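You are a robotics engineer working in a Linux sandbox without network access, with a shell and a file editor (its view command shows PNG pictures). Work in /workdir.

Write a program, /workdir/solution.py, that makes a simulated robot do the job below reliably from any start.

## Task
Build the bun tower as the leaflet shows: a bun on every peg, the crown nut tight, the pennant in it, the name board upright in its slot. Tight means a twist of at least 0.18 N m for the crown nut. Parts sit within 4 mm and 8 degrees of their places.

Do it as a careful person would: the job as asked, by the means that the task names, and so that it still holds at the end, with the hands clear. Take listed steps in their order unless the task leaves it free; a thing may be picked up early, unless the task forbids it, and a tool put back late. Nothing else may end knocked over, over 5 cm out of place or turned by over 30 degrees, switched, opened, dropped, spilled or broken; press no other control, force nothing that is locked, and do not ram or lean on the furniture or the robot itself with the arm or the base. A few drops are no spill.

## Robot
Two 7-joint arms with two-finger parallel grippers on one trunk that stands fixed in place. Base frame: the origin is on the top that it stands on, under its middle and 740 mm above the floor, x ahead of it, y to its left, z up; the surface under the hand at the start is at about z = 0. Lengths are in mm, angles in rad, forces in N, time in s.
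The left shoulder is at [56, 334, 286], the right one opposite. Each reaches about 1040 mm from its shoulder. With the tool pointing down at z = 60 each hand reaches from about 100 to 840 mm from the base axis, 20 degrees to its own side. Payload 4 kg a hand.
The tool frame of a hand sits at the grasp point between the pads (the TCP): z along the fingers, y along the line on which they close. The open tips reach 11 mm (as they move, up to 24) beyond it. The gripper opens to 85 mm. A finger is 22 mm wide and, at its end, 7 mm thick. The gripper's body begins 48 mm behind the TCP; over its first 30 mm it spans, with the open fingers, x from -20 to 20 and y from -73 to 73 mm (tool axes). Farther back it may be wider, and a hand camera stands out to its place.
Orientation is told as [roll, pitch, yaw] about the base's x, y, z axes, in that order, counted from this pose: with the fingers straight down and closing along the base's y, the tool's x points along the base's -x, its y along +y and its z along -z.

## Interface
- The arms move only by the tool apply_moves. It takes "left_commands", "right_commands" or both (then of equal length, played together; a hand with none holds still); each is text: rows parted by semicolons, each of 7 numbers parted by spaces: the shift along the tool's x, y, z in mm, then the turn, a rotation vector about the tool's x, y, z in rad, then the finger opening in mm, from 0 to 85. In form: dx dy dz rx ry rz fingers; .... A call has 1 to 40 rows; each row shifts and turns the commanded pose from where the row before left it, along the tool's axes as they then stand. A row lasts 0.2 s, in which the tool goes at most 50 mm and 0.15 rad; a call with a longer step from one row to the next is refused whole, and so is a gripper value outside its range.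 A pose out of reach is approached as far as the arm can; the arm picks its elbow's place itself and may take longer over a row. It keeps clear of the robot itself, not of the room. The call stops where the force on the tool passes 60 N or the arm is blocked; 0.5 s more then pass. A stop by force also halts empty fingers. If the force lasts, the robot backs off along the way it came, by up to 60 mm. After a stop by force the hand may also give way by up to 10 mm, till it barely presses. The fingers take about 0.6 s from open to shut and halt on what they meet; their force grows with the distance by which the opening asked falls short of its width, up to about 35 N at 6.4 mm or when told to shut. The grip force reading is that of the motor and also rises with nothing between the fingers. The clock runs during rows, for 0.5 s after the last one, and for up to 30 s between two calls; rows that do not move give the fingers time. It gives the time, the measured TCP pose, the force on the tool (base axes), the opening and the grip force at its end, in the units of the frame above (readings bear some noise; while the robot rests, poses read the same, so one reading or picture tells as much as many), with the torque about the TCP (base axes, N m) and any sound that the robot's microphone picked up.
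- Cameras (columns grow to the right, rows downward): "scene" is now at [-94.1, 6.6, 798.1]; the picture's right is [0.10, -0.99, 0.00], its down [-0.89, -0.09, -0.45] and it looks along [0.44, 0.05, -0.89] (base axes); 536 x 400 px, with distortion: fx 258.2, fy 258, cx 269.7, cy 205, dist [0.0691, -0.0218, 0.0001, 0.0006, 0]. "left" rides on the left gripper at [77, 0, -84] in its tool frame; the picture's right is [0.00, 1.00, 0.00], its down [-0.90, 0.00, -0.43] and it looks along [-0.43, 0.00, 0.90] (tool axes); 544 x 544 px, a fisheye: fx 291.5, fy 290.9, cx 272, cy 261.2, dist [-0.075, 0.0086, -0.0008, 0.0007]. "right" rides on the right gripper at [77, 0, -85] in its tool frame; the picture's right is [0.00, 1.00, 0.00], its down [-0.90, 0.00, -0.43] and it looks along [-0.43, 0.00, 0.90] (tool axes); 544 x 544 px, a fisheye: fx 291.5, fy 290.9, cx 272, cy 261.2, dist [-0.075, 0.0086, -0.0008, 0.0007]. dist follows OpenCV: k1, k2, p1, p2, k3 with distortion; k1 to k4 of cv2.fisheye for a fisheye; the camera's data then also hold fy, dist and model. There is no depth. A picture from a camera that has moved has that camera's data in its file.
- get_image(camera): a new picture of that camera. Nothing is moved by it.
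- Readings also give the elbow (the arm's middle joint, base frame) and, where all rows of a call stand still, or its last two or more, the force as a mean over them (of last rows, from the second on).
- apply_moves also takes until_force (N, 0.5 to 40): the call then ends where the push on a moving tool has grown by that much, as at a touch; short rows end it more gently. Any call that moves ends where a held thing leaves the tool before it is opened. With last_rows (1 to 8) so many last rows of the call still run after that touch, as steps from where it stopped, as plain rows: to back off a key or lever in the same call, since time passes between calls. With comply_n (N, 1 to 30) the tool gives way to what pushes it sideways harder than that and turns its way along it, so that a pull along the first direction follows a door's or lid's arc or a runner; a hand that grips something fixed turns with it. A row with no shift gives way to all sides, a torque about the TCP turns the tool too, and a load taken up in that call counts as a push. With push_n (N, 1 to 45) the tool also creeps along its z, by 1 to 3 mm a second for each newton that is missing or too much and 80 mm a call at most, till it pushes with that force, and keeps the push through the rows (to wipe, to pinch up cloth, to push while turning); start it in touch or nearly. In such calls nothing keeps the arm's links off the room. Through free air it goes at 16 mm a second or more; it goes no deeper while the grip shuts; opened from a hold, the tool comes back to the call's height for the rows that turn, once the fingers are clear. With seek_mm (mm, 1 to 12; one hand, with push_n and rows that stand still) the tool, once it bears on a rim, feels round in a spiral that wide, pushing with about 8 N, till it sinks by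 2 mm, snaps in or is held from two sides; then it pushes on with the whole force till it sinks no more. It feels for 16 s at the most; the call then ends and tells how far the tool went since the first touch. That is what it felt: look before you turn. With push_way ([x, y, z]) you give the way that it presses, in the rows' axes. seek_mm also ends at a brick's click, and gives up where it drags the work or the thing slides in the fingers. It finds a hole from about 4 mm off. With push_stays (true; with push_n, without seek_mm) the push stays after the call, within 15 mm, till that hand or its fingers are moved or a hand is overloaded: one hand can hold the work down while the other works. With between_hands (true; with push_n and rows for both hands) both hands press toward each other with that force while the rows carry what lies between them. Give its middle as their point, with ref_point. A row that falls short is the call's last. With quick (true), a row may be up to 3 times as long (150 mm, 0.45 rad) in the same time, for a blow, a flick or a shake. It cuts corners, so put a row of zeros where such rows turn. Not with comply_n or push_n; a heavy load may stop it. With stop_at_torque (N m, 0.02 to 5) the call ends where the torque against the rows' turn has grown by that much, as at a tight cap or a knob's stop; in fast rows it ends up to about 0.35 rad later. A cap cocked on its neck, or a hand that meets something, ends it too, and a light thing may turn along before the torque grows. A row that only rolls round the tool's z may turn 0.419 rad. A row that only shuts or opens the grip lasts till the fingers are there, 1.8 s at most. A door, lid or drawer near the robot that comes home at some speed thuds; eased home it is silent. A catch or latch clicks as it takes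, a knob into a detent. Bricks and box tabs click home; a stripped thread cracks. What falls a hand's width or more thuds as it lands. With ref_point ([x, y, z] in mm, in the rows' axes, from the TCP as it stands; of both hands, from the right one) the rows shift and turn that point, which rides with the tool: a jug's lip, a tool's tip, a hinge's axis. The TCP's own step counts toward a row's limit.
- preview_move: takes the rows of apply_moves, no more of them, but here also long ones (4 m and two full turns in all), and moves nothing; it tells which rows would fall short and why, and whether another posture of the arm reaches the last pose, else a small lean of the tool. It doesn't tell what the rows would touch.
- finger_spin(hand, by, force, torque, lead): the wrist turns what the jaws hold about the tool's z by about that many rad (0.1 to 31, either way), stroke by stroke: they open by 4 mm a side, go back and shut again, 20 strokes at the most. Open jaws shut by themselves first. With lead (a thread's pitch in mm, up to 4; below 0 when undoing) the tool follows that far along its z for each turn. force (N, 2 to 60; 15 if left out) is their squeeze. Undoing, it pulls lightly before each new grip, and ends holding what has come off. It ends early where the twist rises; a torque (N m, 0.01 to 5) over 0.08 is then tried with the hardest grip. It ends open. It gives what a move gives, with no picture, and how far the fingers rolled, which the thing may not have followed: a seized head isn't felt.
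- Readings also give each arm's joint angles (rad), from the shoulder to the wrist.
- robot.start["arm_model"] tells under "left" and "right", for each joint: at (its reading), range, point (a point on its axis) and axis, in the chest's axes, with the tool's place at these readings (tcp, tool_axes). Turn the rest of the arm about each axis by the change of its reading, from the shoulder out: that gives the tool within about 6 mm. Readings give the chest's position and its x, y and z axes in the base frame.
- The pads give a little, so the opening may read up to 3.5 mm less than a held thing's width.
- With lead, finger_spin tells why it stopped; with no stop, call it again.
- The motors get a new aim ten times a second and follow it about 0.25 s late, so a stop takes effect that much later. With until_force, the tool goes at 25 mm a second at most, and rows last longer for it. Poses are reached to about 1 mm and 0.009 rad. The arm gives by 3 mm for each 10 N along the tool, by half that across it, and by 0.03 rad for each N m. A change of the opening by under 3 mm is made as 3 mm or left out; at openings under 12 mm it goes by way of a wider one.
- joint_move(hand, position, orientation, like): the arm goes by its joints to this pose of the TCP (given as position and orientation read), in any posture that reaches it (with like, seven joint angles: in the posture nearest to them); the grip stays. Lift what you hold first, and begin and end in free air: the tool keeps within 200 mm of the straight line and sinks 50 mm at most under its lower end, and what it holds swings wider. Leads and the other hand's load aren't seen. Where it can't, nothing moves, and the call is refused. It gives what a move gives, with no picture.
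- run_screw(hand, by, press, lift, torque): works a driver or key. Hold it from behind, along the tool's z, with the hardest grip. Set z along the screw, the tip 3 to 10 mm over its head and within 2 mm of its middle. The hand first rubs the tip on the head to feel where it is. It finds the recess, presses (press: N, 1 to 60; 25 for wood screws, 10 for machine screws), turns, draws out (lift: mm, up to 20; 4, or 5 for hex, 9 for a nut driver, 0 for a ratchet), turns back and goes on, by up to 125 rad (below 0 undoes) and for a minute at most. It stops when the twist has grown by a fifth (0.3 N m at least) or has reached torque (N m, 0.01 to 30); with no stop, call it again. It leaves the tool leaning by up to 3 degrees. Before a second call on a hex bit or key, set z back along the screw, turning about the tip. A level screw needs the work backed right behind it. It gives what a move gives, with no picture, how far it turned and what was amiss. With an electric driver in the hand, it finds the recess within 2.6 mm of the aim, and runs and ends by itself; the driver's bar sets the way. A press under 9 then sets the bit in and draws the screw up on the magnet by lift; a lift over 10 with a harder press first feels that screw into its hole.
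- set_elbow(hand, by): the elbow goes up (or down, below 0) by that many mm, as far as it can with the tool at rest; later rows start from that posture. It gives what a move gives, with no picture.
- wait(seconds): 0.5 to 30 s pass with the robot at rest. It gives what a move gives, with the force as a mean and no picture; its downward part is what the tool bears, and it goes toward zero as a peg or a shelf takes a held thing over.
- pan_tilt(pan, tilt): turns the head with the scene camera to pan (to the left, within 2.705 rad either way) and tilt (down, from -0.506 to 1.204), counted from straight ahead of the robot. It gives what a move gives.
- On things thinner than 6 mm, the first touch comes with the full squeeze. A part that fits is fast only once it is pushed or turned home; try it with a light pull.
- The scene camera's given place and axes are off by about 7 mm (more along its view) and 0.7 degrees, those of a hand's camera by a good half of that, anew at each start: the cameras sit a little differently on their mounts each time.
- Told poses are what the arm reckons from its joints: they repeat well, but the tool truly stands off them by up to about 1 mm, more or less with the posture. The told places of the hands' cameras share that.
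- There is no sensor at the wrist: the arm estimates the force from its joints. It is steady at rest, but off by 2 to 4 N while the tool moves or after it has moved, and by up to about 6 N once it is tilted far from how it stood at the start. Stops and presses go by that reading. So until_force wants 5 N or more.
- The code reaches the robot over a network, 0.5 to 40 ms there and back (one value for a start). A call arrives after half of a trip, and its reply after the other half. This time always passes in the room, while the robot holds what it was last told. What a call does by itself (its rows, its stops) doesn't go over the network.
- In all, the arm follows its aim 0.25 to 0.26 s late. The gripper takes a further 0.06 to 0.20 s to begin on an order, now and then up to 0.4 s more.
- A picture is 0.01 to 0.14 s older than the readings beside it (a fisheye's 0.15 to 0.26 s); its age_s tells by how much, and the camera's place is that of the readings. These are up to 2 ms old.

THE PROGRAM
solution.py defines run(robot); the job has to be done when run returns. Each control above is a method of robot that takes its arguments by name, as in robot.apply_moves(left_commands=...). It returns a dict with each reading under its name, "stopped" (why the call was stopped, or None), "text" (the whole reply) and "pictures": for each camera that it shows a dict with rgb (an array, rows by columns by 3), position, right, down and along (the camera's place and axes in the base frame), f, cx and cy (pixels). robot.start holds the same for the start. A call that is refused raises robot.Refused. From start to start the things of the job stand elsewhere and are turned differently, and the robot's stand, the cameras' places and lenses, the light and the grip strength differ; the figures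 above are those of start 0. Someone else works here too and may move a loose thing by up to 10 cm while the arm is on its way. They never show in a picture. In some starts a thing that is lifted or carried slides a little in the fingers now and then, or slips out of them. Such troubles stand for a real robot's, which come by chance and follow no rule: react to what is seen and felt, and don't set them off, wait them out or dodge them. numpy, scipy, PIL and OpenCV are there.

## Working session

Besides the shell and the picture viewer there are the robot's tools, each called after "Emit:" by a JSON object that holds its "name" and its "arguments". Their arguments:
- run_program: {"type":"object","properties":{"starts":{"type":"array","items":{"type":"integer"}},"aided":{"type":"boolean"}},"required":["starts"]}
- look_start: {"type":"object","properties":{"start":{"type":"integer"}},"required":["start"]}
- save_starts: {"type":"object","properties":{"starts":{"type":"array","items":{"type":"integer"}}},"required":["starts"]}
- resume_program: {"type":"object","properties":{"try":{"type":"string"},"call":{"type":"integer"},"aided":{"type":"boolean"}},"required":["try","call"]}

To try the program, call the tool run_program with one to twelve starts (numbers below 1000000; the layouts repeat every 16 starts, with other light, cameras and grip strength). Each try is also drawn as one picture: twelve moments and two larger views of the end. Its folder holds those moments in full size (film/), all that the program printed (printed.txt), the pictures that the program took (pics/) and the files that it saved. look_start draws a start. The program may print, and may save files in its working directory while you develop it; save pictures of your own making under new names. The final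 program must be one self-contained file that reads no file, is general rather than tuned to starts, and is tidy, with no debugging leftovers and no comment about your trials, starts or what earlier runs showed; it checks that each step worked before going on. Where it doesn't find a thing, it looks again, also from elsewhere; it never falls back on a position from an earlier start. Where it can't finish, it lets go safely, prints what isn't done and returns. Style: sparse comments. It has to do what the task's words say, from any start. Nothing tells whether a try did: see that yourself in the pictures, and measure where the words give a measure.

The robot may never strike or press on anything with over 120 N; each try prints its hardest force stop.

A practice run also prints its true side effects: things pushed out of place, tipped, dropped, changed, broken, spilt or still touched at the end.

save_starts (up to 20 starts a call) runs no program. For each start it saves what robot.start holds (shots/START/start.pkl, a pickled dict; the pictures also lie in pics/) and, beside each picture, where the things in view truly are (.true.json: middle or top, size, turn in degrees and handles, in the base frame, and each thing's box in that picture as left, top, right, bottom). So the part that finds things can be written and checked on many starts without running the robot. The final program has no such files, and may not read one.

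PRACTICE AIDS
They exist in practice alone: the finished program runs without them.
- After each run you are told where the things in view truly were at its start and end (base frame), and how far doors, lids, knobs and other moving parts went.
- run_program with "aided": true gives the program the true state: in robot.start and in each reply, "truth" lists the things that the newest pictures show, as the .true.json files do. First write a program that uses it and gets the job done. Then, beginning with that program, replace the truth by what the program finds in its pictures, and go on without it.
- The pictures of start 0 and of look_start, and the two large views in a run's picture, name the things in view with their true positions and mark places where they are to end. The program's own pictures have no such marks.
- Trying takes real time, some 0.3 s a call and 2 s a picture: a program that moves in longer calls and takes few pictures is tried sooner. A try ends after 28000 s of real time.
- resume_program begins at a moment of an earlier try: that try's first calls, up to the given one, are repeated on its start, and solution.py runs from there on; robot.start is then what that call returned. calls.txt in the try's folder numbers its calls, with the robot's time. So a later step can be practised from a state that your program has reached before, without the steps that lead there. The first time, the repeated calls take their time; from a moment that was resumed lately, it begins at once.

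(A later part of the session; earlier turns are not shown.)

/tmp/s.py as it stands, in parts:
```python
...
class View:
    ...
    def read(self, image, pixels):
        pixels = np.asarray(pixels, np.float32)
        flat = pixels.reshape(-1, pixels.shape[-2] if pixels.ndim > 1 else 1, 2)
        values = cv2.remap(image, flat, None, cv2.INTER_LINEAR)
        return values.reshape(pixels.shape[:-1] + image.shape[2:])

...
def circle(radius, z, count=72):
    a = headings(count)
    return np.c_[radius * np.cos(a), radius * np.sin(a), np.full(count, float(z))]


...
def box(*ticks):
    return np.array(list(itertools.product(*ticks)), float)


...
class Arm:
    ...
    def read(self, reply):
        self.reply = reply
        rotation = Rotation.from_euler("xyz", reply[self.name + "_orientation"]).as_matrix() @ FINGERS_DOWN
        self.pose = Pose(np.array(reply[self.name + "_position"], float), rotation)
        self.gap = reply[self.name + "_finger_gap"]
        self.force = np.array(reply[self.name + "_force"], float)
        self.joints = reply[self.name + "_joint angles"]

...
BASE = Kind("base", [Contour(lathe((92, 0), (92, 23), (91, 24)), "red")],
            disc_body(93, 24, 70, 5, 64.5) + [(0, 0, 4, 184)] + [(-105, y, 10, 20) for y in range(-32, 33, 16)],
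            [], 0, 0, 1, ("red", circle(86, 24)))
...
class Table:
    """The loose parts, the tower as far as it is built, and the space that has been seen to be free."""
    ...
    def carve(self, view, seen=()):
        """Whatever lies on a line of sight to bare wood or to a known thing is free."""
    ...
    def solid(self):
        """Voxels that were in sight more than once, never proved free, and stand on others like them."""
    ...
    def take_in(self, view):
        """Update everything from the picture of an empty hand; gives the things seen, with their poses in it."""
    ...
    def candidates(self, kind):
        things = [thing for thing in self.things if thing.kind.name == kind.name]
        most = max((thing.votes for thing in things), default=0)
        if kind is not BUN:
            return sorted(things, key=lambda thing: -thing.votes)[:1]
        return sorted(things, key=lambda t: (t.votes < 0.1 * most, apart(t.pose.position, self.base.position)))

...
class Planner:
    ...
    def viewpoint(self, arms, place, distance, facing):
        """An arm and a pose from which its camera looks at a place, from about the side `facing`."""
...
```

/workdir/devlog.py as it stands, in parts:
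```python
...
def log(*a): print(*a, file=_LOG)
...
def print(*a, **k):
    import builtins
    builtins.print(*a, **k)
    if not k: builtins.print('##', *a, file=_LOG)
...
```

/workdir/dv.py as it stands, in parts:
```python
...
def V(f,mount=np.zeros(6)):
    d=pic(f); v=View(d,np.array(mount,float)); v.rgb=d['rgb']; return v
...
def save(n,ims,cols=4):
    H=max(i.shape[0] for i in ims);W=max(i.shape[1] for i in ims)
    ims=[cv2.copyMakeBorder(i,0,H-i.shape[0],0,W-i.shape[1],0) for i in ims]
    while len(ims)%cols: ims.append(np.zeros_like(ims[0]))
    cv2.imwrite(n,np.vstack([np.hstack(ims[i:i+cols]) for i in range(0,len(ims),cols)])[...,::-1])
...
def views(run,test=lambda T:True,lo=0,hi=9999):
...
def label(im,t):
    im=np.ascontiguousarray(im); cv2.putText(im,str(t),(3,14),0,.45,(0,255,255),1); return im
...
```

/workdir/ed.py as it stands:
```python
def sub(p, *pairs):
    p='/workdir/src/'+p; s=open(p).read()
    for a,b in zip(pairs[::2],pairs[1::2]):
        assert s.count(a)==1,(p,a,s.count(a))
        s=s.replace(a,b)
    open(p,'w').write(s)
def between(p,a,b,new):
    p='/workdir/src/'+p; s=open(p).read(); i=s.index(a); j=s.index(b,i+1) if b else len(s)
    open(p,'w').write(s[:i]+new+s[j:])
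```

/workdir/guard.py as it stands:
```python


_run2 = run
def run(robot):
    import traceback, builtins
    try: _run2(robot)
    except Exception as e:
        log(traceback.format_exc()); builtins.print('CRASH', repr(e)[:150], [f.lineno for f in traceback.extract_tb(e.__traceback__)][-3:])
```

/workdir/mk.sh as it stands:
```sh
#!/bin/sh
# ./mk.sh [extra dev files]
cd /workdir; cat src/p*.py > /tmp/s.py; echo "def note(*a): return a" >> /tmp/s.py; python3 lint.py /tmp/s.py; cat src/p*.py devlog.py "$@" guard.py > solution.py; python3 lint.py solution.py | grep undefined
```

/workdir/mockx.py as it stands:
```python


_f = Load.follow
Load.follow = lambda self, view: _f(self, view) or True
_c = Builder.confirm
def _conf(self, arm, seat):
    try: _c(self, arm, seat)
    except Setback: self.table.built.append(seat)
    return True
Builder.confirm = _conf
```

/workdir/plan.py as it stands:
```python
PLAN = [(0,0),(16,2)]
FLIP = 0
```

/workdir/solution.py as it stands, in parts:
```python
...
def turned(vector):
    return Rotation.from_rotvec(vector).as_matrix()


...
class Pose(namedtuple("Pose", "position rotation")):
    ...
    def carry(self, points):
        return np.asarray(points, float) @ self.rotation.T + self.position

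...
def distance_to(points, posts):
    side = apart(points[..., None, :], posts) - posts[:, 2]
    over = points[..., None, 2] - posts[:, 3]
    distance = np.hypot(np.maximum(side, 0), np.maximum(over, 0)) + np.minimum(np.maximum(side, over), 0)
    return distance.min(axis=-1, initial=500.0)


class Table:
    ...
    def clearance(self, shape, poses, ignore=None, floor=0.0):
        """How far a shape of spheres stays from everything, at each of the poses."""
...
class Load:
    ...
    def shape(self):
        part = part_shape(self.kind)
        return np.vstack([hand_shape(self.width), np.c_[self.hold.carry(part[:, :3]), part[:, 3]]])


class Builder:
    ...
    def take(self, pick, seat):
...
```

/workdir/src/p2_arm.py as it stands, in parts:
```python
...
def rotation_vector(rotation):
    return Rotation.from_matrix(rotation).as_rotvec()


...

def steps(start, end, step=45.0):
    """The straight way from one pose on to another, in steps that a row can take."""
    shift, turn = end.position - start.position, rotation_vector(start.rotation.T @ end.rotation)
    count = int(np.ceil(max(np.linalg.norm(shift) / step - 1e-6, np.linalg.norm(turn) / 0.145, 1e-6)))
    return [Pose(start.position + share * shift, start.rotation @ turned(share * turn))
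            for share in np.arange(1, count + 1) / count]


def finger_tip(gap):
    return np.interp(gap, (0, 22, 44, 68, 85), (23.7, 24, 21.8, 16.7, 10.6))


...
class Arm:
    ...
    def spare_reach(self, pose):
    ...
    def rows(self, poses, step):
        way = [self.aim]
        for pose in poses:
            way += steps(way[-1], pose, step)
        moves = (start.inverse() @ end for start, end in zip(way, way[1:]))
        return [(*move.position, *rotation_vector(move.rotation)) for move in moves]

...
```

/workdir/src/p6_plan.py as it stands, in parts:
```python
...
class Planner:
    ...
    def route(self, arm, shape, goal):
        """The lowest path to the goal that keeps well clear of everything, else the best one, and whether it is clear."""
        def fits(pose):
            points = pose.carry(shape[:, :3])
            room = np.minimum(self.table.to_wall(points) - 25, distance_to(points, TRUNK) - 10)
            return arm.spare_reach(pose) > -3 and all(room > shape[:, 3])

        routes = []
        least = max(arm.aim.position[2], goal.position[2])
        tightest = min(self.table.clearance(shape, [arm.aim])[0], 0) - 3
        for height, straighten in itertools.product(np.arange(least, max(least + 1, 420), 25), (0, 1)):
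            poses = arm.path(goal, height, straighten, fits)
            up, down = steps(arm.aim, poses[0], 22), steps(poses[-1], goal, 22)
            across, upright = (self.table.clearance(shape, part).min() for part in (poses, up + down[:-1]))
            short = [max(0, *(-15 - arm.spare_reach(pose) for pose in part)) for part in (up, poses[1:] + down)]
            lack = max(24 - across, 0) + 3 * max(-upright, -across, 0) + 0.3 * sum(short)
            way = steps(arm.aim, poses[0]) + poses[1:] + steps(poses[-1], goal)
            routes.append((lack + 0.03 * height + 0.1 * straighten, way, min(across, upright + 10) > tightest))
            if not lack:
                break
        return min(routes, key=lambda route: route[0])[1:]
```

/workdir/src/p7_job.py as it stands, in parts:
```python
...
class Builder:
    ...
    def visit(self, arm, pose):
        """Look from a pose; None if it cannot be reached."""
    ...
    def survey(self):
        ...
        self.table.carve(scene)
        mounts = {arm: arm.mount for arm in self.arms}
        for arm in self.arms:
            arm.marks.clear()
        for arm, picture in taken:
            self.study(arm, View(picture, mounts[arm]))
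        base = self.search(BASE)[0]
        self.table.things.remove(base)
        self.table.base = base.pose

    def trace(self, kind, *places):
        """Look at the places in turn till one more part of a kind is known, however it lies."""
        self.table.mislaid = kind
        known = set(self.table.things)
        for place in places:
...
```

```bash
cd /workdir && python3 - <<'E'
from ed import *
between('p6_plan.py','''            up, down = steps(arm.aim, poses[0], 22)''','''            if not lack:''','''            up, down = steps(arm.aim, poses[:1], 22), steps(poses[-1], [goal], 22)
            across, upright = (self.table.clearance(shape, part) for part in (steps(poses[0], poses, 14), up + down[:-1]))
            short = [max(0, *(-15 - arm.spare_reach(pose) for pose in part)) for part in (up, poses[1:] + down)]
            lack = sum(np.maximum(26 - across, 0) ** 2) / 50 + 3 * max(-min(upright), 0) + 0.3 * sum(short)
            way = steps(arm.aim, [poses[0], *poses, poses[-1], goal])  # a halt at each corner keeps it from being cut
            routes.append((lack + 0.03 * height + 0.1 * straighten, way, min(*across, *upright + 10) > tightest))
''')
between('p2_arm.py','def steps(start, end','def finger_tip','''def steps(start, ends, step=45.0):
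    """The straight ways from a pose on through others, in steps that a row can take."""
    way = []
    for start, end in zip([start, *ends], ends):
        shift, turn = end.position - start.position, rotation_vector(start.rotation.T @ end.rotation)
        count = int(np.ceil(max(np.linalg.norm(shift) / step - 1e-6, np.linalg.norm(turn) / 0.145, 1e-6)))
        way += [Pose(start.position + share * shift, start.rotation @ turned(share * turn))
                for share in np.arange(1, count + 1) / count]
    return way


''')
sub('p2_arm.py','''        way = [self.aim]
        for pose in poses:
            way += steps(way[-1], pose, step)
''','''        way = [self.aim] + steps(self.aim, poses, step)
''','def steps(start, ends, step=45.0):','def steps(first, ends, step=45.0):','zip([start, *ends], ends)','zip([first, *ends], ends)')
E
grep -n "steps(" src/*.py | cut -c1-110
cat > mockr.py <<'E'


_r = Planner.route
def _route(self, arm, shape, goal):
    import time; t=time.time()
    way, clear = _r(self, arm, shape, goal); t=time.time()-t
    dense = [Pose(p.position + s * (q.position - p.position), q.rotation) for p, q in zip([arm.aim] + way, way) for s in (.2, .4, .6, .8, 1)]
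    pts = np.array([p.carry(shape[:, :3]) for p in dense])
    tower = (distance_to(pts, self.table.tower()) - shape[:, 3]).min(axis=1)
    log('ROUTE', len(way), round(max(p.position[2] for p in way)), round(self.table.clearance(shape, dense).min()), round(tower.min()), round(tower[-1]), round(min(arm.spare_reach(p) for p in way)), round(t, 1), clear)
    return way, clear
Planner.route = _route
E
cat src_bak3/p*.py devlog.py mockx.py mockr.py guard.py > solution.py; python3 mock.py 032_start54 120 | tail -1; grep ROUTE /tmp/mock/log.txt | awk '$4<20||$7<-5{printf "%s/%s:%s,%s,%s,r%s,%ss ",$2,$3,$4,$5,$6,$7,$8}'; echo; ./mk.sh mockx.py mockr.py;  python3 mock.py 032_start54 120 | tail -1; grep ROUTE /tmp/mock/log.txt | awk '$4<20||$7<-5{printf "%s/%s:%s,%s,%s,r%s,%ss ",$2,$3,$4,$5,$6,$7,$8}'
```

```text
src/p2_arm.py:39:def steps(first, ends, step=45.0):
src/p2_arm.py:113:        way = [self.aim] + steps(self.aim, poses, step)
src/p6_plan.py:142:            up, down = steps(arm.aim, poses[:1], 22), steps(poses[-1], [goal], 22)
src/p6_plan.py:143:            across, upright = (self.table.clearance(shape, part) for part in (steps(poses[0
src/p6_plan.py:146:            way = steps(arm.aim, [poses[0], *poses, poses[-1], goal])  # a halt at each cor
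enough
8/142:0,6,30,r133,0.1s 7/116:12,18,67,r160,0.1s 13/242:19,19,19,r116,0.0s 10/142:1,18,27,r61,0.1s 14/191:19,28,103,r176,0.0s 10/168:11,33,35,r99,0.1s 41/350:2,54,452,r3,0.0s 21/389:-6,53,53,r19,0.1s 11/219:7,23,23,r178,0.0s 11/266:7,35,71,r154,0.0s 46/350:-16,211,222,r-3,0.1s 21/220:-3,23,23,r12,0.2s 21/319:18,18,18,r99,0.1s 6/219:18,18,18,r163,0.0s 39/335:10,72,371,r-3,0.1s 41/345:-8,14,21,r-3,0.3s 45/350:19,42,452,r-3,0.0s 37/365:-4,175,175,r33,0.1s 29/340:16,138,239,r47,0.0s 16/285:9,187,187,r109,0.0s 37/310:9,190,232,r116,0.1s 33/340:16,138,248,r47,0.0s 16/285:9,187,187,r109,0.0s 37/310:9,190,232,r116,0.1s 25/340:13,138,246,r47,0.0s 21/390:0,53,53,r63,0.1s 27/350:16,162,162,r75,0.0s 28/271:15,20,20,r110,0.0s 22/296:16,16,16,r111,0.0s 18/395:-8,48,246,r50,0.1s 27/397:-20,20,20,r10,0.1s 45/350:0,114,114,r-3,0.0s 14/342:-1,55,55,r-3,0.0s 32/400:-7,117,117,r44,0.0s 31/360:-10,115,143,r66,0.1s 37/285:16,44,210,r143,0.1s 6/235:19,153,153,r109,0.0s 42/392:-6,46,46,r43,0.1s 
unused globals []
long lines [] lines 1689
enough
10/142:0,6,30,r133,0.1s 9/116:12,18,67,r160,0.1s 15/242:19,19,19,r116,0.1s 12/142:18,29,29,r138,0.0s 37/350:10,33,452,r67,0.0s 32/350:14,26,26,r75,0.0s 24/264:14,15,15,r173,0.1s 43/350:14,97,97,r-1,0.0s 43/350:14,96,452,r-1,0.0s 13/219:7,23,23,r178,0.0s 13/266:7,35,71,r154,0.0s 28/294:18,18,18,r112,0.1s 17/244:11,26,26,r60,0.1s 35/350:11,31,452,r70,0.0s 37/350:13,68,68,r-1,0.0s 16/283:13,65,65,r47,0.0s 32/350:17,80,80,r70,0.0s 39/365:-4,145,145,r33,0.1s 17/247:16,16,16,r32,0.0s 
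```

```bash
cd /workdir && sed -i "s/round(tower\[-1\])/round(min(tower[-1], tower[0]))/" mockr.py && ./mk.sh mockx.py mockr.py >/dev/null; for r in 035_start64 035_start73 034_start95 035_start54; do python3 mock.py $r 130 | tail -1; grep ROUTE /tmp/mock/log.txt | awk '{n++; s+=$2} ($5<20&&$5<$6-2)||$7<-8||$4<0{printf "%s/%s:%s,%s,%s,r%s,%s ",$2,$3,$4,$5,$6,$7,$9} END{print n, s}'; done
```

```text
The bun tower is built.
69 1679
The bun tower is built.
34/350:-24,238,238,r75,False 24/345:-24,22,22,r-3,False 95 2431
The bun tower is built.
33/288:-1,39,39,r77,True 67 1513
The bun tower is built.
10/142:0,6,30,r133,True 9/116:8,18,29,r160,True 13/116:15,15,20,r131,True 20/295:-13,19,19,r104,True 15/358:-10,31,31,r152,True 30/350:-4,206,206,r75,True 26/347:-20,20,20,r36,False 45/392:-6,45,45,r40,True 79 2106
```

```bash
cd /workdir && cp mockr.py mockr2.py && sed -i "s/^    return way, clear/    if tower.min() < 10:\n        log('DBG', arm.name, arm.aim.position, [(p.position.round().astype(int).tolist(), round(float(p.yaw),2), int(c)) for p, c in zip(way, self.table.clearance(shape, way))], self.table.base.position, [t.pose.position.round() for t in self.table.things if t.kind is not BUN], self.table.wall[1])\n    return way, clear/" mockr2.py && ./mk.sh mockx.py mockr2.py >/dev/null; python3 mock.py 035_start54 24 | tail -1; grep -B3 DBG /tmp/mock/log.txt | cut -c1-900
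```

```text
enough
  106 l [385.7 154.3  85.7] err [ 0. -0.  0.] [0 0 0] F [0. 0. 0.] g 44.3 q 0.0 0.0 0.0  
install bun 0 [457.2  -9.4  24. ]
ROUTE 10 142 0 6 30 133 0.2 True
DBG left [385.7 154.3  85.7] [([386, 154, 114], -1.05, 69), ([386, 154, 142], -1.05, 77), ([386, 154, 142], -1.05, 77), ([404, 125, 142], -0.96, 68), ([421, 94, 142], -0.87, 48), ([436, 61, 142], -0.78, 18), ([448, 27, 142], -0.69, 5), ([458, -9, 142], -0.61, 0), ([458, -9, 142], -0.61, 0), ([458, -9, 117], -0.61, 10)] [392.9  -4.1   0. ] [array([ 167., -203.,    0.]), array([ 324., -405.,    0.]), array([ 457., -279.,    7.]), array([ 469., -211.,    8.]), array([ 291., -253.,    0.])] [763.3 748.1 770. ]
```

```bash
cd /workdir && cat > t46.py <<'E'
from dv import *
import dv,sys
ims=[]
for run in sys.argv[1:]:
    L=open(f'keep/{run}/log.txt').read().split('\ntake')[0]; n=L.count('  look')+2
    T=Table(); T.carve(V(f'/workdir/keep/{run}/pics/000_scene.png')); cams=[]
    for v in itertools.islice(views(run),n): T.take_in(v); cams.append(v.position)
    b=T.candidates(BASE)[0]; T.things.remove(b); T.base=b.pose
    pickle.dump((T.free,T.doubts,T.wall,tuple(T.base)),open(f'/tmp/vox_{run}.pkl','wb'))
    S=T.solid(); H=(S*T.VOXELS[...,2]).max(axis=2)
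    im=cv2.applyColorMap(np.uint8(H/300*255),cv2.COLORMAP_JET)[::-1,::-1]
    im=cv2.resize(im,None,fx=5,fy=5,interpolation=0); px=lambda p:(int((950-p[1])/2-2.5),int((850-p[0])/2-2.5))
    cv2.circle(im,px(b.pose.position),46,(255,255,255),1)
    for c in cams: cv2.circle(im,px(c),3,(255,255,255),-1)
    x=px(b.pose.position)[0]; ims.append(label(im[:340,x-230:x+230,::-1],run))
save('v/a.png',ims,3)
E
python3 t46.py 035_start54 034_start70 035_start64 035_start73 034_start95 035_start68
```

```text
(no output)
```

View /workdir/v/a.png

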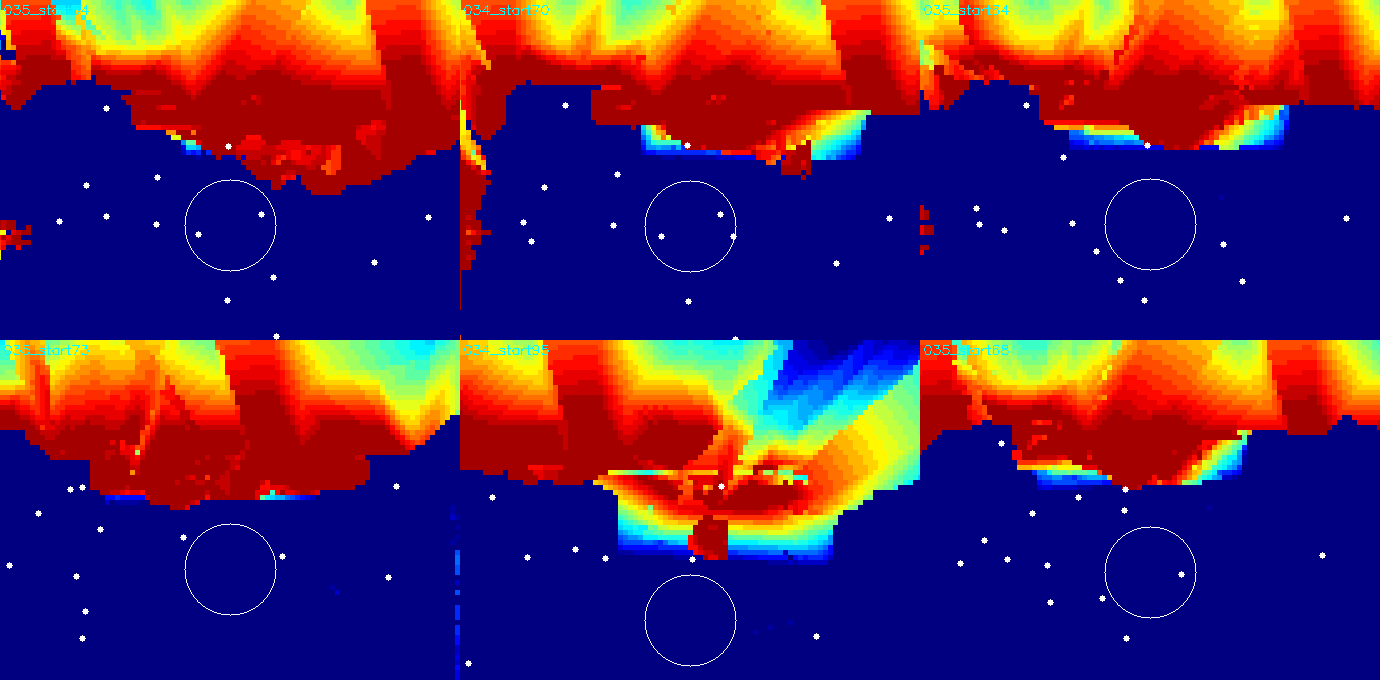

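```bash
cd /workdir && python3 - <<'E'
from ed import *
sub('p7_job.py','''        self.table.base = base.pose
''','''        self.table.base = base.pose
        for over_leaflet in base.pose.carry(box([70], (-200, 200), [0])):
            found = self.planner.viewpoint(self.arms, over_leaflet, 350, base.pose.yaw)
            if found:
                self.visit(*found)
''')
E
printf 'PLAN = [(0,0),(1,0)]\nFLIP = 0\n' > plan.py; ./mk.sh mockr.py sab.py plan.py exp2.py && python3 mock.py 035_start54 30 | tail -3; grep -c ROUTE /tmp/mock/log.txt
```

```text
unused globals []
long lines [] lines 1693
23
```

Emit:
{"name": "run_program", "arguments": {"starts": [54,73,64], "aided": true}}

```text
start 54: the program ran to its end; ended at 200 s after 72 calls; force stops 0; side effects: none; picture: runs/036_start54/film.png
truly, at the start (base frame, mm): bun tower base middle [382.0, -3.0, 92.0], turned -95.0 degrees; wide tower tier middle [167.0, -204.0, 26.0], turned -93.0 degrees; small tower tier middle [323.0, -404.0, 26.0], turned 153.0 degrees; model bun middle [145.0, -36.0, 16.0], turned -17.0 degrees; model bun middle [222.0, 87.0, 16.0], turned 8.0 degrees; model bun middle [309.0, 336.0, 16.0], turned -120.0 degrees; model bun middle [386.0, 154.0, 16.0], turned 103.0 degrees; model bun middle [302.0, -150.0, 16.0], turned -175.0 degrees; model bun middle [215.0, 258.0, 16.0], turned 52.0 degrees; model bun middle [336.0, 256.0, 16.0], turned 3.0 degrees; model bun middle [329.0, 453.0, 16.0], turned -58.0 degrees; model bun middle [490.0, 141.0, 16.0], turned -80.0 degrees; model bun middle [486.0, 224.0, 16.0], turned 4.0 degrees; model bun middle [194.0, 404.0, 16.0], turned 39.0 degrees; model bun middle [572.0, 298.0, 16.0], turned -174.0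 degrees; pennant middle [475.0, -282.0, 43.0], turned -11.0 degrees
truly, at the end (base frame, mm): bun tower base middle [382.0, -3.0, 92.0], turned -95.0 degrees; wide tower tier middle [167.0, -204.0, 26.0], turned -93.0 degrees; small tower tier middle [323.0, -404.0, 26.0], turned 153.0 degrees; model bun middle [145.0, -36.0, 16.0], turned -17.0 degrees; model bun middle [222.0, 87.0, 16.0], turned 8.0 degrees; model bun middle [309.0, 336.0, 16.0], turned -120.0 degrees; model bun middle [457.0, -10.0, 40.0], turned 112.0 degrees; model bun middle [418.0, 55.0, 40.0], turned 179.0 degrees; model bun middle [215.0, 258.0, 16.0], turned 52.0 degrees; model bun middle [336.0, 256.0, 16.0], turned 3.0 degrees; model bun middle [329.0, 453.0, 16.0], turned -58.0 degrees; model bun middle [490.0, 141.0, 16.0], turned -80.0 degrees; model bun middle [486.0, 224.0, 16.0], turned 4.0 degrees; model bun middle [194.0, 404.0, 16.0], turned 39.0 degrees; model bun middle [572.0, 298.0, 16.0], turned -174.0 degrees; pennant middle [475.0, -282.0, 43.0], turned -11.0 degrees

start 73: the program ran to its end; ended at 212 s after 77 calls; force stops 0; side effects: none; picture: runs/036_start73/film.png
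truly, at the start (base frame, mm): bun tower base middle [374.0, -291.0, 92.0], turned -94.0 degrees; wide tower tier middle [83.0, -549.0, 26.0], turned 47.0 degrees; small tower tier middle [464.0, -673.0, 26.0], turned -155.0 degrees; model bun middle [174.0, -164.0, 16.0], turned 135.0 degrees; model bun middle [305.0, -106.0, 16.0], turned -2.0 degrees; model bun middle [120.0, 128.0, 16.0], turned -81.0 degrees; model bun middle [211.0, 116.0, 16.0], turned -117.0 degrees; model bun middle [348.0, 180.0, 16.0], turned -130.0 degrees; model bun middle [343.0, 33.0, 16.0], turned -164.0 degrees; model bun middle [434.0, -60.0, 16.0], turned -60.0 degrees; model bun middle [215.0, 194.0, 16.0], turned -162.0 degrees; model bun middle [580.0, 41.0, 16.0], turned -130.0 degrees; model bun middle [126.0, -44.0, 16.0], turned -26.0 degrees; model bun middle [213.0, -71.0, 16.0], turned 52.0 degrees; model bun middle [494.0, 87.0, 16.0], turned 66.0 degrees; pennant middle [369.0, -533.0, 43.0], turned -25.0 degrees
truly, at the end (base frame, mm): bun tower base middle [374.0, -291.0, 92.0], turned -94.0 degrees; wide tower tier middle [83.0, -549.0, 26.0], turned 47.0 degrees; small tower tier middle [464.0, -673.0, 26.0], turned -155.0 degrees; model bun middle [174.0, -164.0, 16.0], turned 135.0 degrees; model bun middle [449.0, -297.0, 40.0], turned -66.0 degrees; model bun middle [120.0, 128.0, 16.0], turned -81.0 degrees; model bun middle [211.0, 116.0, 16.0], turned -117.0 degrees; model bun middle [348.0, 180.0, 16.0], turned -130.0 degrees; model bun middle [343.0, 33.0, 16.0], turned -164.0 degrees; model bun middle [409.0, -233.0, 40.0], turned -65.0 degrees; model bun middle [215.0, 194.0, 16.0], turned -162.0 degrees; model bun middle [580.0, 41.0, 16.0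], turned -130.0 degrees; model bun middle [126.0, -44.0, 16.0], turned -26.0 degrees; model bun middle [213.0, -71.0, 16.0], turned 52.0 degrees; model bun middle [494.0, 87.0, 16.0], turned 66.0 degrees; pennant middle [369.0, -533.0, 43.0], turned -25.0 degrees

start 64: the program ran to its end; ended at 201 s after 69 calls; force stops 0; side effects: none; picture: runs/036_start64/film.png
truly, at the start (base frame, mm): bun tower base middle [384.0, -12.0, 92.0], turned -85.0 degrees; wide tower tier middle [315.0, -244.0, 26.0], turned -62.0 degrees; small tower tier middle [580.0, -403.0, 26.0], turned 44.0 degrees; model bun middle [341.0, 328.0, 16.0], turned -162.0 degrees; model bun middle [217.0, 109.0, 16.0], turned -27.0 degrees; model bun middle [265.0, 371.0, 16.0], turned -176.0 degrees; model bun middle [337.0, 140.0, 16.0], turned 77.0 degrees; model bun middle [195.0, 417.0, 16.0], turned 80.0 degrees; model bun middle [455.0, 193.0, 16.0], turned -79.0 degrees; model bun middle [339.0, 252.0, 16.0], turned -21.0 degrees; model bun middle [219.0, 287.0, 16.0], turned -28.0 degrees; model bun middle [216.0, -65.0, 16.0], turned 177.0 degrees; model bun middle [433.0, 272.0, 16.0], turned -22.0 degrees; model bun middle [570.0, 419.0, 16.0], turned 172.0 degrees; model bun middle [536.0, 237.0, 16.0], turned -3.0 degrees; pennant middle [494.0, -254.0, 43.0], turned 4.0 degrees
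truly, at the end (base frame, mm): bun tower base middle [384.0, -12.0, 92.0], turned -85.0 degrees; wide tower tier middle [315.0, -244.0, 26.0], turned -62.0 degrees; small tower tier middle [580.0, -403.0, 26.0], turned 44.0 degrees; model bun middle [341.0, 328.0, 16.0], turned -162.0 degrees; model bun middle [217.0, 109.0, 16.0], turned -27.0 degrees; model bun middle [265.0, 371.0, 16.0], turned -176.0 degrees; model bun middle [459.0, -5.0, 40.0], turned 76.0 degrees; model bun middle [195.0, 417.0, 16.0], turned 80.0 degrees; model bun middle [455.0, 193.0, 16.0], turned -79.0 degrees; model bun middle [339.0, 252.0, 16.0], turned -21.0 degrees; model bun middle [219.0, 287.0, 16.0], turned -28.0 degrees; model bun middle [409.0, 51.0, 40.0], turned 137.0 degrees; model bun middle [433.0, 272.0, 16.0], turned -22.0 degrees; model bun middle [570.0, 419.0, 16.0], turned 172.0 degrees; model bun middle [536.0, 237.0, 16.0], turned -3.0 degrees; pennant middle [494.0, -254.0, 43.0], turned 4.0 degrees
```

```bash
cd /workdir && cp -r runs/036_* keep/ && python3 t46.py 036_start54 036_start73 036_start64; for s in 54 73 64; do grep ROUTE keep/036_start$s/log.txt | tail -12 | awk '{printf "%s/%s:%s,%s ",$2,$3,$4,$5}'; echo; done
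```

```text
28/336:35,452 20/143:28,452 35/143:72,452 20/350:76,148 25/350:140,223 25/350:152,223 16/350:50,68 13/216:-6,22 9/120:17,19 16/242:19,19 34/350:19,19 5/351:276,452 
34/336:10,452 19/143:14,452 34/143:39,452 21/350:14,88 15/350:179,186 14/350:50,94 15/192:22,22 28/350:22,22 37/349:38,127 9/117:19,19 47/350:23,23 5/350:346,452 
32/335:85,452 19/143:54,452 34/143:52,452 19/350:112,112 25/350:184,223 23/350:114,299 22/334:50,67 13/217:22,22 16/244:22,22 15/242:19,19 35/350:19,19 5/350:452,452 
```

View /workdir/v/a.png

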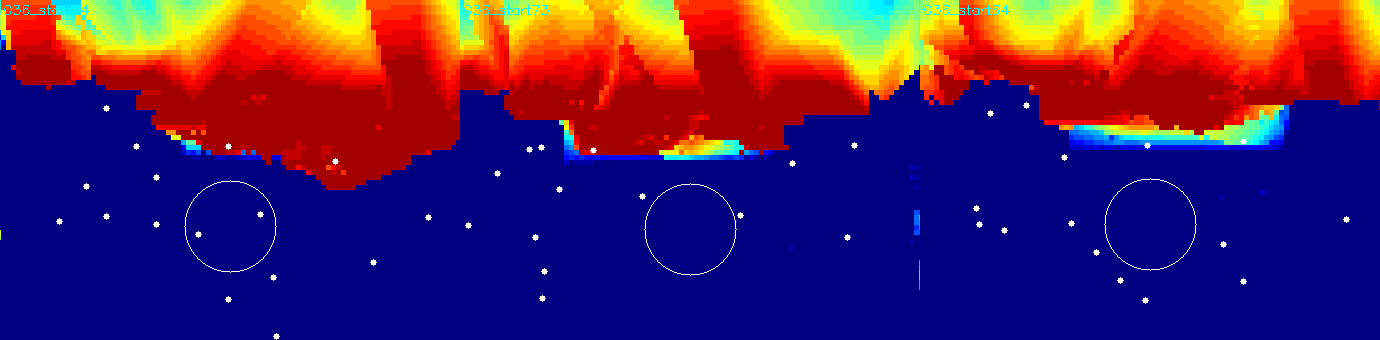

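```bash
cd /workdir && cat > t47.py <<'E'
from dv import *
run='036_start54'; L=open(f'keep/{run}/log.txt').read().split('\ntake')[0]; n=L.count('  look')+2; ims=[]
for v in list(itertools.islice(views(run),n-2,n))+[V(f'keep/{run}/pics/000_scene.png')]:
    im=v.rgb.copy(); m=v.mask['wood']>0; im[m]=im[m]*.6+np.array([0,100,0]); ims.append(label(im,v.position.round()))
    if hasattr(v,'T'): print(v.T.position,v.T.rotation[:,2].round(2))
save('v/a.png',ims,3)
E
python3 t47.py
```

```text
[ 447.1 -206.8  351.1] [-0. -0. -1.]
[476.8 188.2 348.6] [-0. -0. -1.]
```

View /workdir/v/a.png

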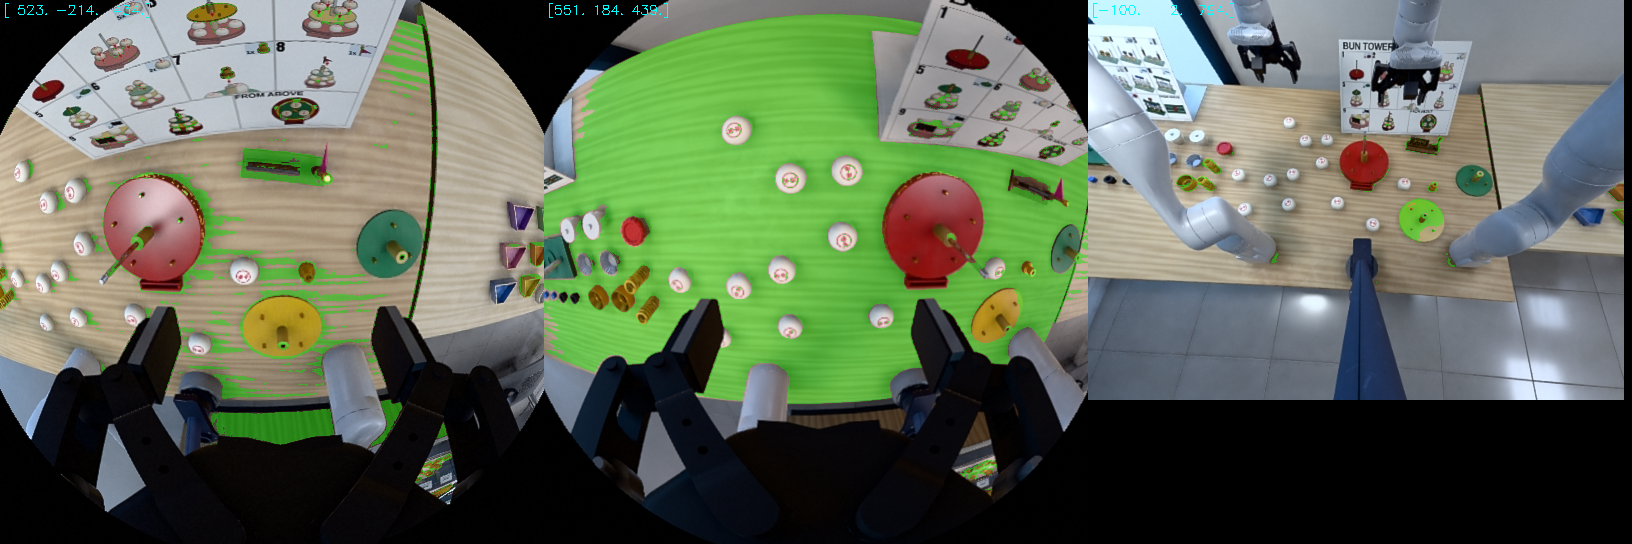

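```bash
cd /workdir; cat > t48.py <<'E'
import glob,cv2,numpy as np
seen=set(); out=[]
def est(rgb,lo,g0):
    r,g,b=cv2.split(rgb+4); w=(r>70)&(r>g0*g)&(r<1.5*g)&(r>lo*b)&(r<2.3*b)
    m=np.median(rgb[w],axis=0)+4 if w.sum()>30 else np.array([189,156,114.]); return m,w.mean()
for d in sorted(glob.glob('keep/0*'),reverse=True):
    n=d.split('start')[1]
    if n in seen: continue
    seen.add(n); s=n
    for c in ('scene','left','right'):
        F=sorted(glob.glob(f'{d}/pics/*_{c}.png'))[:4]
        ims=[cv2.GaussianBlur(np.float32(cv2.imread(f)[...,::-1]),(0,0),.6)[::4,::4] for f in F]
        a=np.median([est(i,1.45,1.08)[0] for i in ims],axis=0); b=np.median([est(i,1.2,1.05)[0] for i in ims],axis=0)
        out.append((b[0]/b[2],b[0]/b[1],a[0]/a[2],b[0],n+c[0]))
out.sort()
for o in out[:14]+out[len(out)//2:][:1]+out[-4:]: print('%.2f %.2f old %.2f r%d %s'%o,end=' | ')
print(len(out))
E
python3 t48.py
```

```text
1.31 1.10 old 1.90 r157 54s | 1.32 1.11 old 1.58 r165 54r | 1.37 1.10 old 1.54 r129 26l | 1.37 1.11 old 1.52 r201 79l | 1.39 1.13 old 1.51 r174 79s | 1.39 1.16 old 1.51 r188 33s | 1.40 1.11 old 1.52 r169 17l | 1.40 1.11 old 1.56 r202 83s | 1.41 1.12 old 1.57 r160 19s | 1.42 1.12 old 1.53 r189 70l | 1.42 1.16 old 1.66 r170 73s | 1.43 1.14 old 1.55 r165 71l | 1.43 1.08 old 1.56 r122 30s | 1.43 1.14 old 1.54 r177 57l | 1.52 1.18 old 1.56 r178 32l | 1.70 1.24 old 1.75 r150 26r | 1.72 1.21 old 1.78 r145 50r | 1.73 1.21 old 1.79 r166 64r | 1.83 1.31 old 1.96 r169 58r | 126
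```

```bash
cd /workdir && cat src/p0_head.py src/p1_vision.py && cat mk.sh final.sh
```

```text
"""Build the bun tower: buns and tiers in the leaflet's order, then crown nut, pennant and name board."""
import contextlib
import itertools
from collections import Counter, namedtuple

import cv2
import numpy as np
from scipy import ndimage
from scipy.optimize import least_squares
from scipy.spatial.transform import Rotation

UP = np.array([0.0, 0.0, 1.0])


def unit(v):
    return v / (np.linalg.norm(v, axis=-1, keepdims=True) + 1e-12)


def wrap(angle, period=2 * np.pi):
    return (angle + period / 2) % period - period / 2


def turned(vector):
    return Rotation.from_rotvec(vector).as_matrix()


def heading(angle):
    return np.array([np.cos(angle), np.sin(angle), 0.0])


def headings(count):
    return np.arange(count) * 2 * np.pi / count


def bearing(v):
    return np.arctan2(v[..., 1], v[..., 0])


def apart(a, b):
    return np.hypot(a[..., 0] - b[..., 0], a[..., 1] - b[..., 1])


class Pose(namedtuple("Pose", "position rotation")):
    @staticmethod
    def upright(position, yaw=0.0):
        return Pose(np.array(position, float), turned(UP * yaw))

    @property
    def yaw(self):
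        return bearing(self.rotation[:, 0])

    @property
    def tilt(self):
        return np.arccos(np.clip(self.rotation[2, 2], -1, 1))

    def carry(self, points):
        return np.asarray(points, float) @ self.rotation.T + self.position

    def __matmul__(self, other):
        return Pose(self.carry(other.position), self.rotation @ other.rotation)

    def inverse(self):
        return Pose(-self.position @ self.rotation, self.rotation.T)

    def shifted(self, by):
        return Pose(self.position + by, self.rotation)

    def raised(self, by):
        return self.shifted(UP * by)

    def spun(self, angle):
        return Pose(self.position, self.rotation @ turned(UP * angle))


class View:
    """One picture with its camera; colours are scaled so that the table's wood reads (1, 1, 1)."""

    def __init__(self, picture, mount=np.zeros(6)):
        axes = np.array([picture[k] for k in ("right", "down", "along")], float).T
        self.told = np.array(picture["position"], float), Rotation.from_matrix(axes).as_matrix()
        position, axes = self.told
        self.position, self.axes = position + axes @ mount[:3], axes @ turned(mount[3:] / 1000)
        self.picture = picture
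        self.focal = np.array([picture["f"], picture.get("fy", picture["f"])])
        self.centre = np.array([picture["cx"], picture["cy"]])
        self.fisheye = picture.get("model") == "fisheye"
        dist = list(picture.get("dist", [0, 0, 0, 0]))
        self.poly = (dist[:4] if self.fisheye else dist[:2])[::-1] + [1.0]
        rgb = cv2.GaussianBlur(np.asarray(picture["rgb"], np.float32), (0, 0), 0.6)
        r, g, b = cv2.split(rgb + 4)
        woody = (r > 70) & (r > 1.08 * g) & (r < 1.5 * g) & (r > 1.45 * b) & (r < 2.3 * b)
        wood = np.median(rgb[woody], axis=0) if woody.sum() > 500 else (185, 152, 110)
        self.colour = rgb / np.float32(wood)
        r, g, b = cv2.split(self.colour)
        self.light = (r + g + b) / 3
        pairs = {"red": (r, g), "gold": (g, b), "green": (g, r), "white": (b, r), "pink": (np.minimum(r, b), g)}
        self.field = {name: 2 * (more - less) / (more + less + 0.2) for name, (more, less) in pairs.items()}
        self.field["light"] = np.log(self.light + 0.15)
        self.field["dark"] = -self.field["light"]
        self.field["blue"] = np.log(b + 0.5)
        u, v = np.log((r + 0.03) / (g + 0.03)), np.log((g + 0.03) / (b + 0.03))
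        lit = self.light > 0.2
        tests = {"wood": (abs(u) < 0.12) & (u + v > -0.17) & (u + v < 0.35) & (self.light > 0.5),
                 "red": (u - 0.6 * v > 0.2) & (v > -0.5) & lit,
                 "gold": (v > 0.22) & (abs(u) < 0.4) & lit,
                 "brass": (v > 0.5) & (abs(u) < 0.5) & lit,
                 "green": (u < -0.27) & (v > -0.2) & lit,
                 "white": (v < -0.06) & (u + v < -0.15) & (u > -0.3) & (self.light > 0.55),
                 "pink": (u > 0.4) & (v < -0.5) & lit,
                 "dark": self.light < 0.36}
        self.mask = {name: np.float32(test) for name, test in tests.items()}
        self.mask["bright"], self.mask["blue"] = self.light, self.field["blue"]
        unlettered = cv2.morphologyEx(self.light, cv2.MORPH_OPEN, np.ones((7, 7), np.uint8))
        grey = np.minimum(3.5 * self.field["white"], 1.1) * (self.light < 0.8)
        self.mask["slate"] = self.field["slate"] = np.maximum(-np.log(np.minimum(unlettered, 0.7) + 0.1), grey)
        self.mask["olive"] = np.float32((v > 0.25) & (u < 0.17) & (u > -0.3) & (unlettered < 0.33))
        glare = 4 * (self.light - ndimage.median_filter(self.light[::4, ::4], 25).repeat(4, 0).repeat(4, 1) - 0.15)
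        self.field["shine"] = np.maximum(self.field["gold"], np.minimum(glare, 0.8))

    def project(self, points):
        q = (np.asarray(points, float) - self.position) @ self.axes
        side = np.hypot(q[..., 0], q[..., 1]) + 1e-9
        off = np.minimum(np.arctan2(side, q[..., 2]), 1.5 if self.fisheye else 1.1)
        t = off if self.fisheye else np.tan(off)
        return q[..., :2] * (t * np.polyval(self.poly, t * t) / side)[..., None] * self.focal + self.centre

    def pixel_size(self, point):
        return np.linalg.norm(point - self.position) / self.focal[0]

    def read(self, image, pixels):
        pixels = np.asarray(pixels, np.float32)
        flat = pixels.reshape(-1, pixels.shape[-2] if pixels.ndim > 1 else 1, 2)
        values = cv2.remap(image, flat, None, cv2.INTER_LINEAR)
        return values.reshape(pixels.shape[:-1] + image.shape[2:])

    def at(self, image, points):
        return self.read(image, self.project(points))

    def share(self, name, points):
        return self.at(self.mask[name], points).mean(axis=-1)


def circle(radius, z, count=72):
    a = headings(count)
    return np.c_[radius * np.cos(a), radius * np.sin(a), np.full(count, float(z))]


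def lathe(*profile):
    return np.vstack([circle(radius, z) for radius, z in profile])


def box(*ticks):
    return np.array(list(itertools.product(*ticks)), float)


def outline(view, points, pose):
    """Evenly spaced points on the silhouette of a convex body, and their outward normals in the picture."""
    world = pose.carry(points)
    sight = unit(world.mean(axis=0) - view.position)
    across = unit(np.cross(view.axes[:, 1], sight))
    q = (world - view.position) @ np.array([across, np.cross(sight, across), sight]).T
    hull = cv2.convexHull(np.float32(q[:, :2] / np.maximum(q[:, 2:], 1) * 1000), returnPoints=False)[:, 0]
    hull = np.append(hull, hull[0])
    run = np.r_[0, np.cumsum(np.linalg.norm(np.diff(view.project(world[hull]), axis=0), axis=1))]
    steps = np.linspace(0, run[-1], int(np.clip(run[-1] / 2.5, 24, 200)), endpoint=False)

    def along(shift):
        return np.stack([np.interp((steps + shift) % run[-1], run, points[hull, k]) for k in range(3)], 1)

    tangent = view.project(pose.carry(along(1.5))) - view.project(pose.carry(along(-1.5)))
    return along(0), unit(tangent[:, ::-1] * (1, -1))


# kind "step": the field is higher inside the silhouette than outside; "line": it peaks on it
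Contour = namedtuple("Contour", "points field kind least keep", defaults=("step", 0.1, None))


def find_edges(view, contour, pose, reach):
    points, normals = outline(view, contour.points, pose)
    if contour.keep:
        kept = contour.keep(points)
        points, normals = points[kept], normals[kept]
    if not len(points):
        return points, normals, np.zeros((0, 2)), np.zeros(0, bool)
    pixels = view.project(pose.carry(points))
    offsets = np.arange(-reach - 4, reach + 4.1, 0.5)
    probes = pixels[:, None] + normals[:, None] * offsets[:, None]
    profile = view.read(view.field[contour.field], probes)
    if contour.kind == "step":
        strength = -6.4 * ndimage.gaussian_filter1d(profile, 1.6, axis=1, order=1)
        change = ndimage.gaussian_filter1d(view.read(view.colour, probes), 1.4, axis=1, order=1)
        sharp = np.linalg.norm(change, axis=2) * (strength > 0)
    else:
        sharp = ndimage.gaussian_filter1d(profile, 1.2, axis=1)
        strength = sharp - np.maximum(np.roll(sharp, 5, axis=1), np.roll(sharp, -5, axis=1))
    if contour.kind == "step" and contour.field not in ("dark", "slate"):
        strength *= ndimage.minimum_filter1d(view.read(view.light, probes), 9, axis=1) > 0.13
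    best = np.argmax((strength * np.exp(-0.5 * (offsets / (1.2 * reach)) ** 2))[:, 7:-7], axis=1) + 7
    rows = np.arange(len(best))
    good = strength[rows, best] > contour.least
    for _ in range(3):
        best += np.argmax([sharp[rows, best + k] for k in (-1, 0, 1)], axis=0) - 1
    before, peak, after = (sharp[rows, best + k] for k in (-1, 0, 1))
    shift = offsets[best] + 0.25 * np.clip((before - after) / np.minimum(before - 2 * peak + after, -1e-6), -1, 1)
    return points, normals, pixels + normals * shift[:, None], good


def fit(view, contours, pose, slack=(20, 20, 0, 0, 0, 0), axes=np.eye(3), pivot=0.0, reach=6.0):
    """Pull a body's contours onto the picture; gives its pose and the share of the contours that match.

    slack: how far the body may shift along the axes, and turn about them at its height `pivot`."""
    slack = np.array(slack, float)
    free = np.flatnonzero(slack)

    def placed(x):
        move = np.zeros(6)
        move[free] = x[:-1] * slack[free]
        rotation = turned(axes @ move[3:]) @ pose.rotation
        return Pose(pose.position + axes @ move[:3] + pivot * (pose.rotation - rotation)[:, 2], rotation)

    x = np.zeros(len(free) + 1)
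    first = max(reach / view.pixel_size(pose.position), 2.0)
    for span in (first, max(first / 2, 2.0), max(first / 4, 2.0), 2.0):
        found = [find_edges(view, contour, placed(x), span) for contour in contours]
        points, normals, edges, good = (np.concatenate(part) for part in zip(*found))
        if good.sum() < 6:
            return pose, 0.0

        def misses(x):
            blur = 0.15 * x[-1]
            return ((view.project(placed(x).carry(points)) - edges) * normals).sum(axis=1) + blur

        miss = misses(x)
        slope = np.stack([(misses(x + 1e-3 * step) - miss) * 1e3 for step in np.eye(len(x))], 1)
        step = np.zeros(len(x))
        for scale in np.geomspace(span, max(span / 5, 0.7), 8):
            weight = good / (1 + ((miss + slope @ step) / scale) ** 2) ** 2
            step = -np.linalg.solve(slope.T * weight @ slope + np.eye(len(x)), slope.T * weight @ miss + x)
        x = x + step
    return placed(x), float(np.mean(good & (abs(misses(x)) < 1.0)))
#!/bin/sh
# ./mk.sh [extra dev files]
cd /workdir; cat src/p*.py > /tmp/s.py; echo "def note(*a): return a" >> /tmp/s.py; python3 lint.py /tmp/s.py; cat src/p*.py devlog.py "$@" guard.py > solution.py; python3 lint.py solution.py | grep undefined
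#!/bin/sh
cd /workdir; cat src/p*.py | grep -v '^ *note(' > final.py; python3 lint.py final.py; grep -c "note" final.py
```

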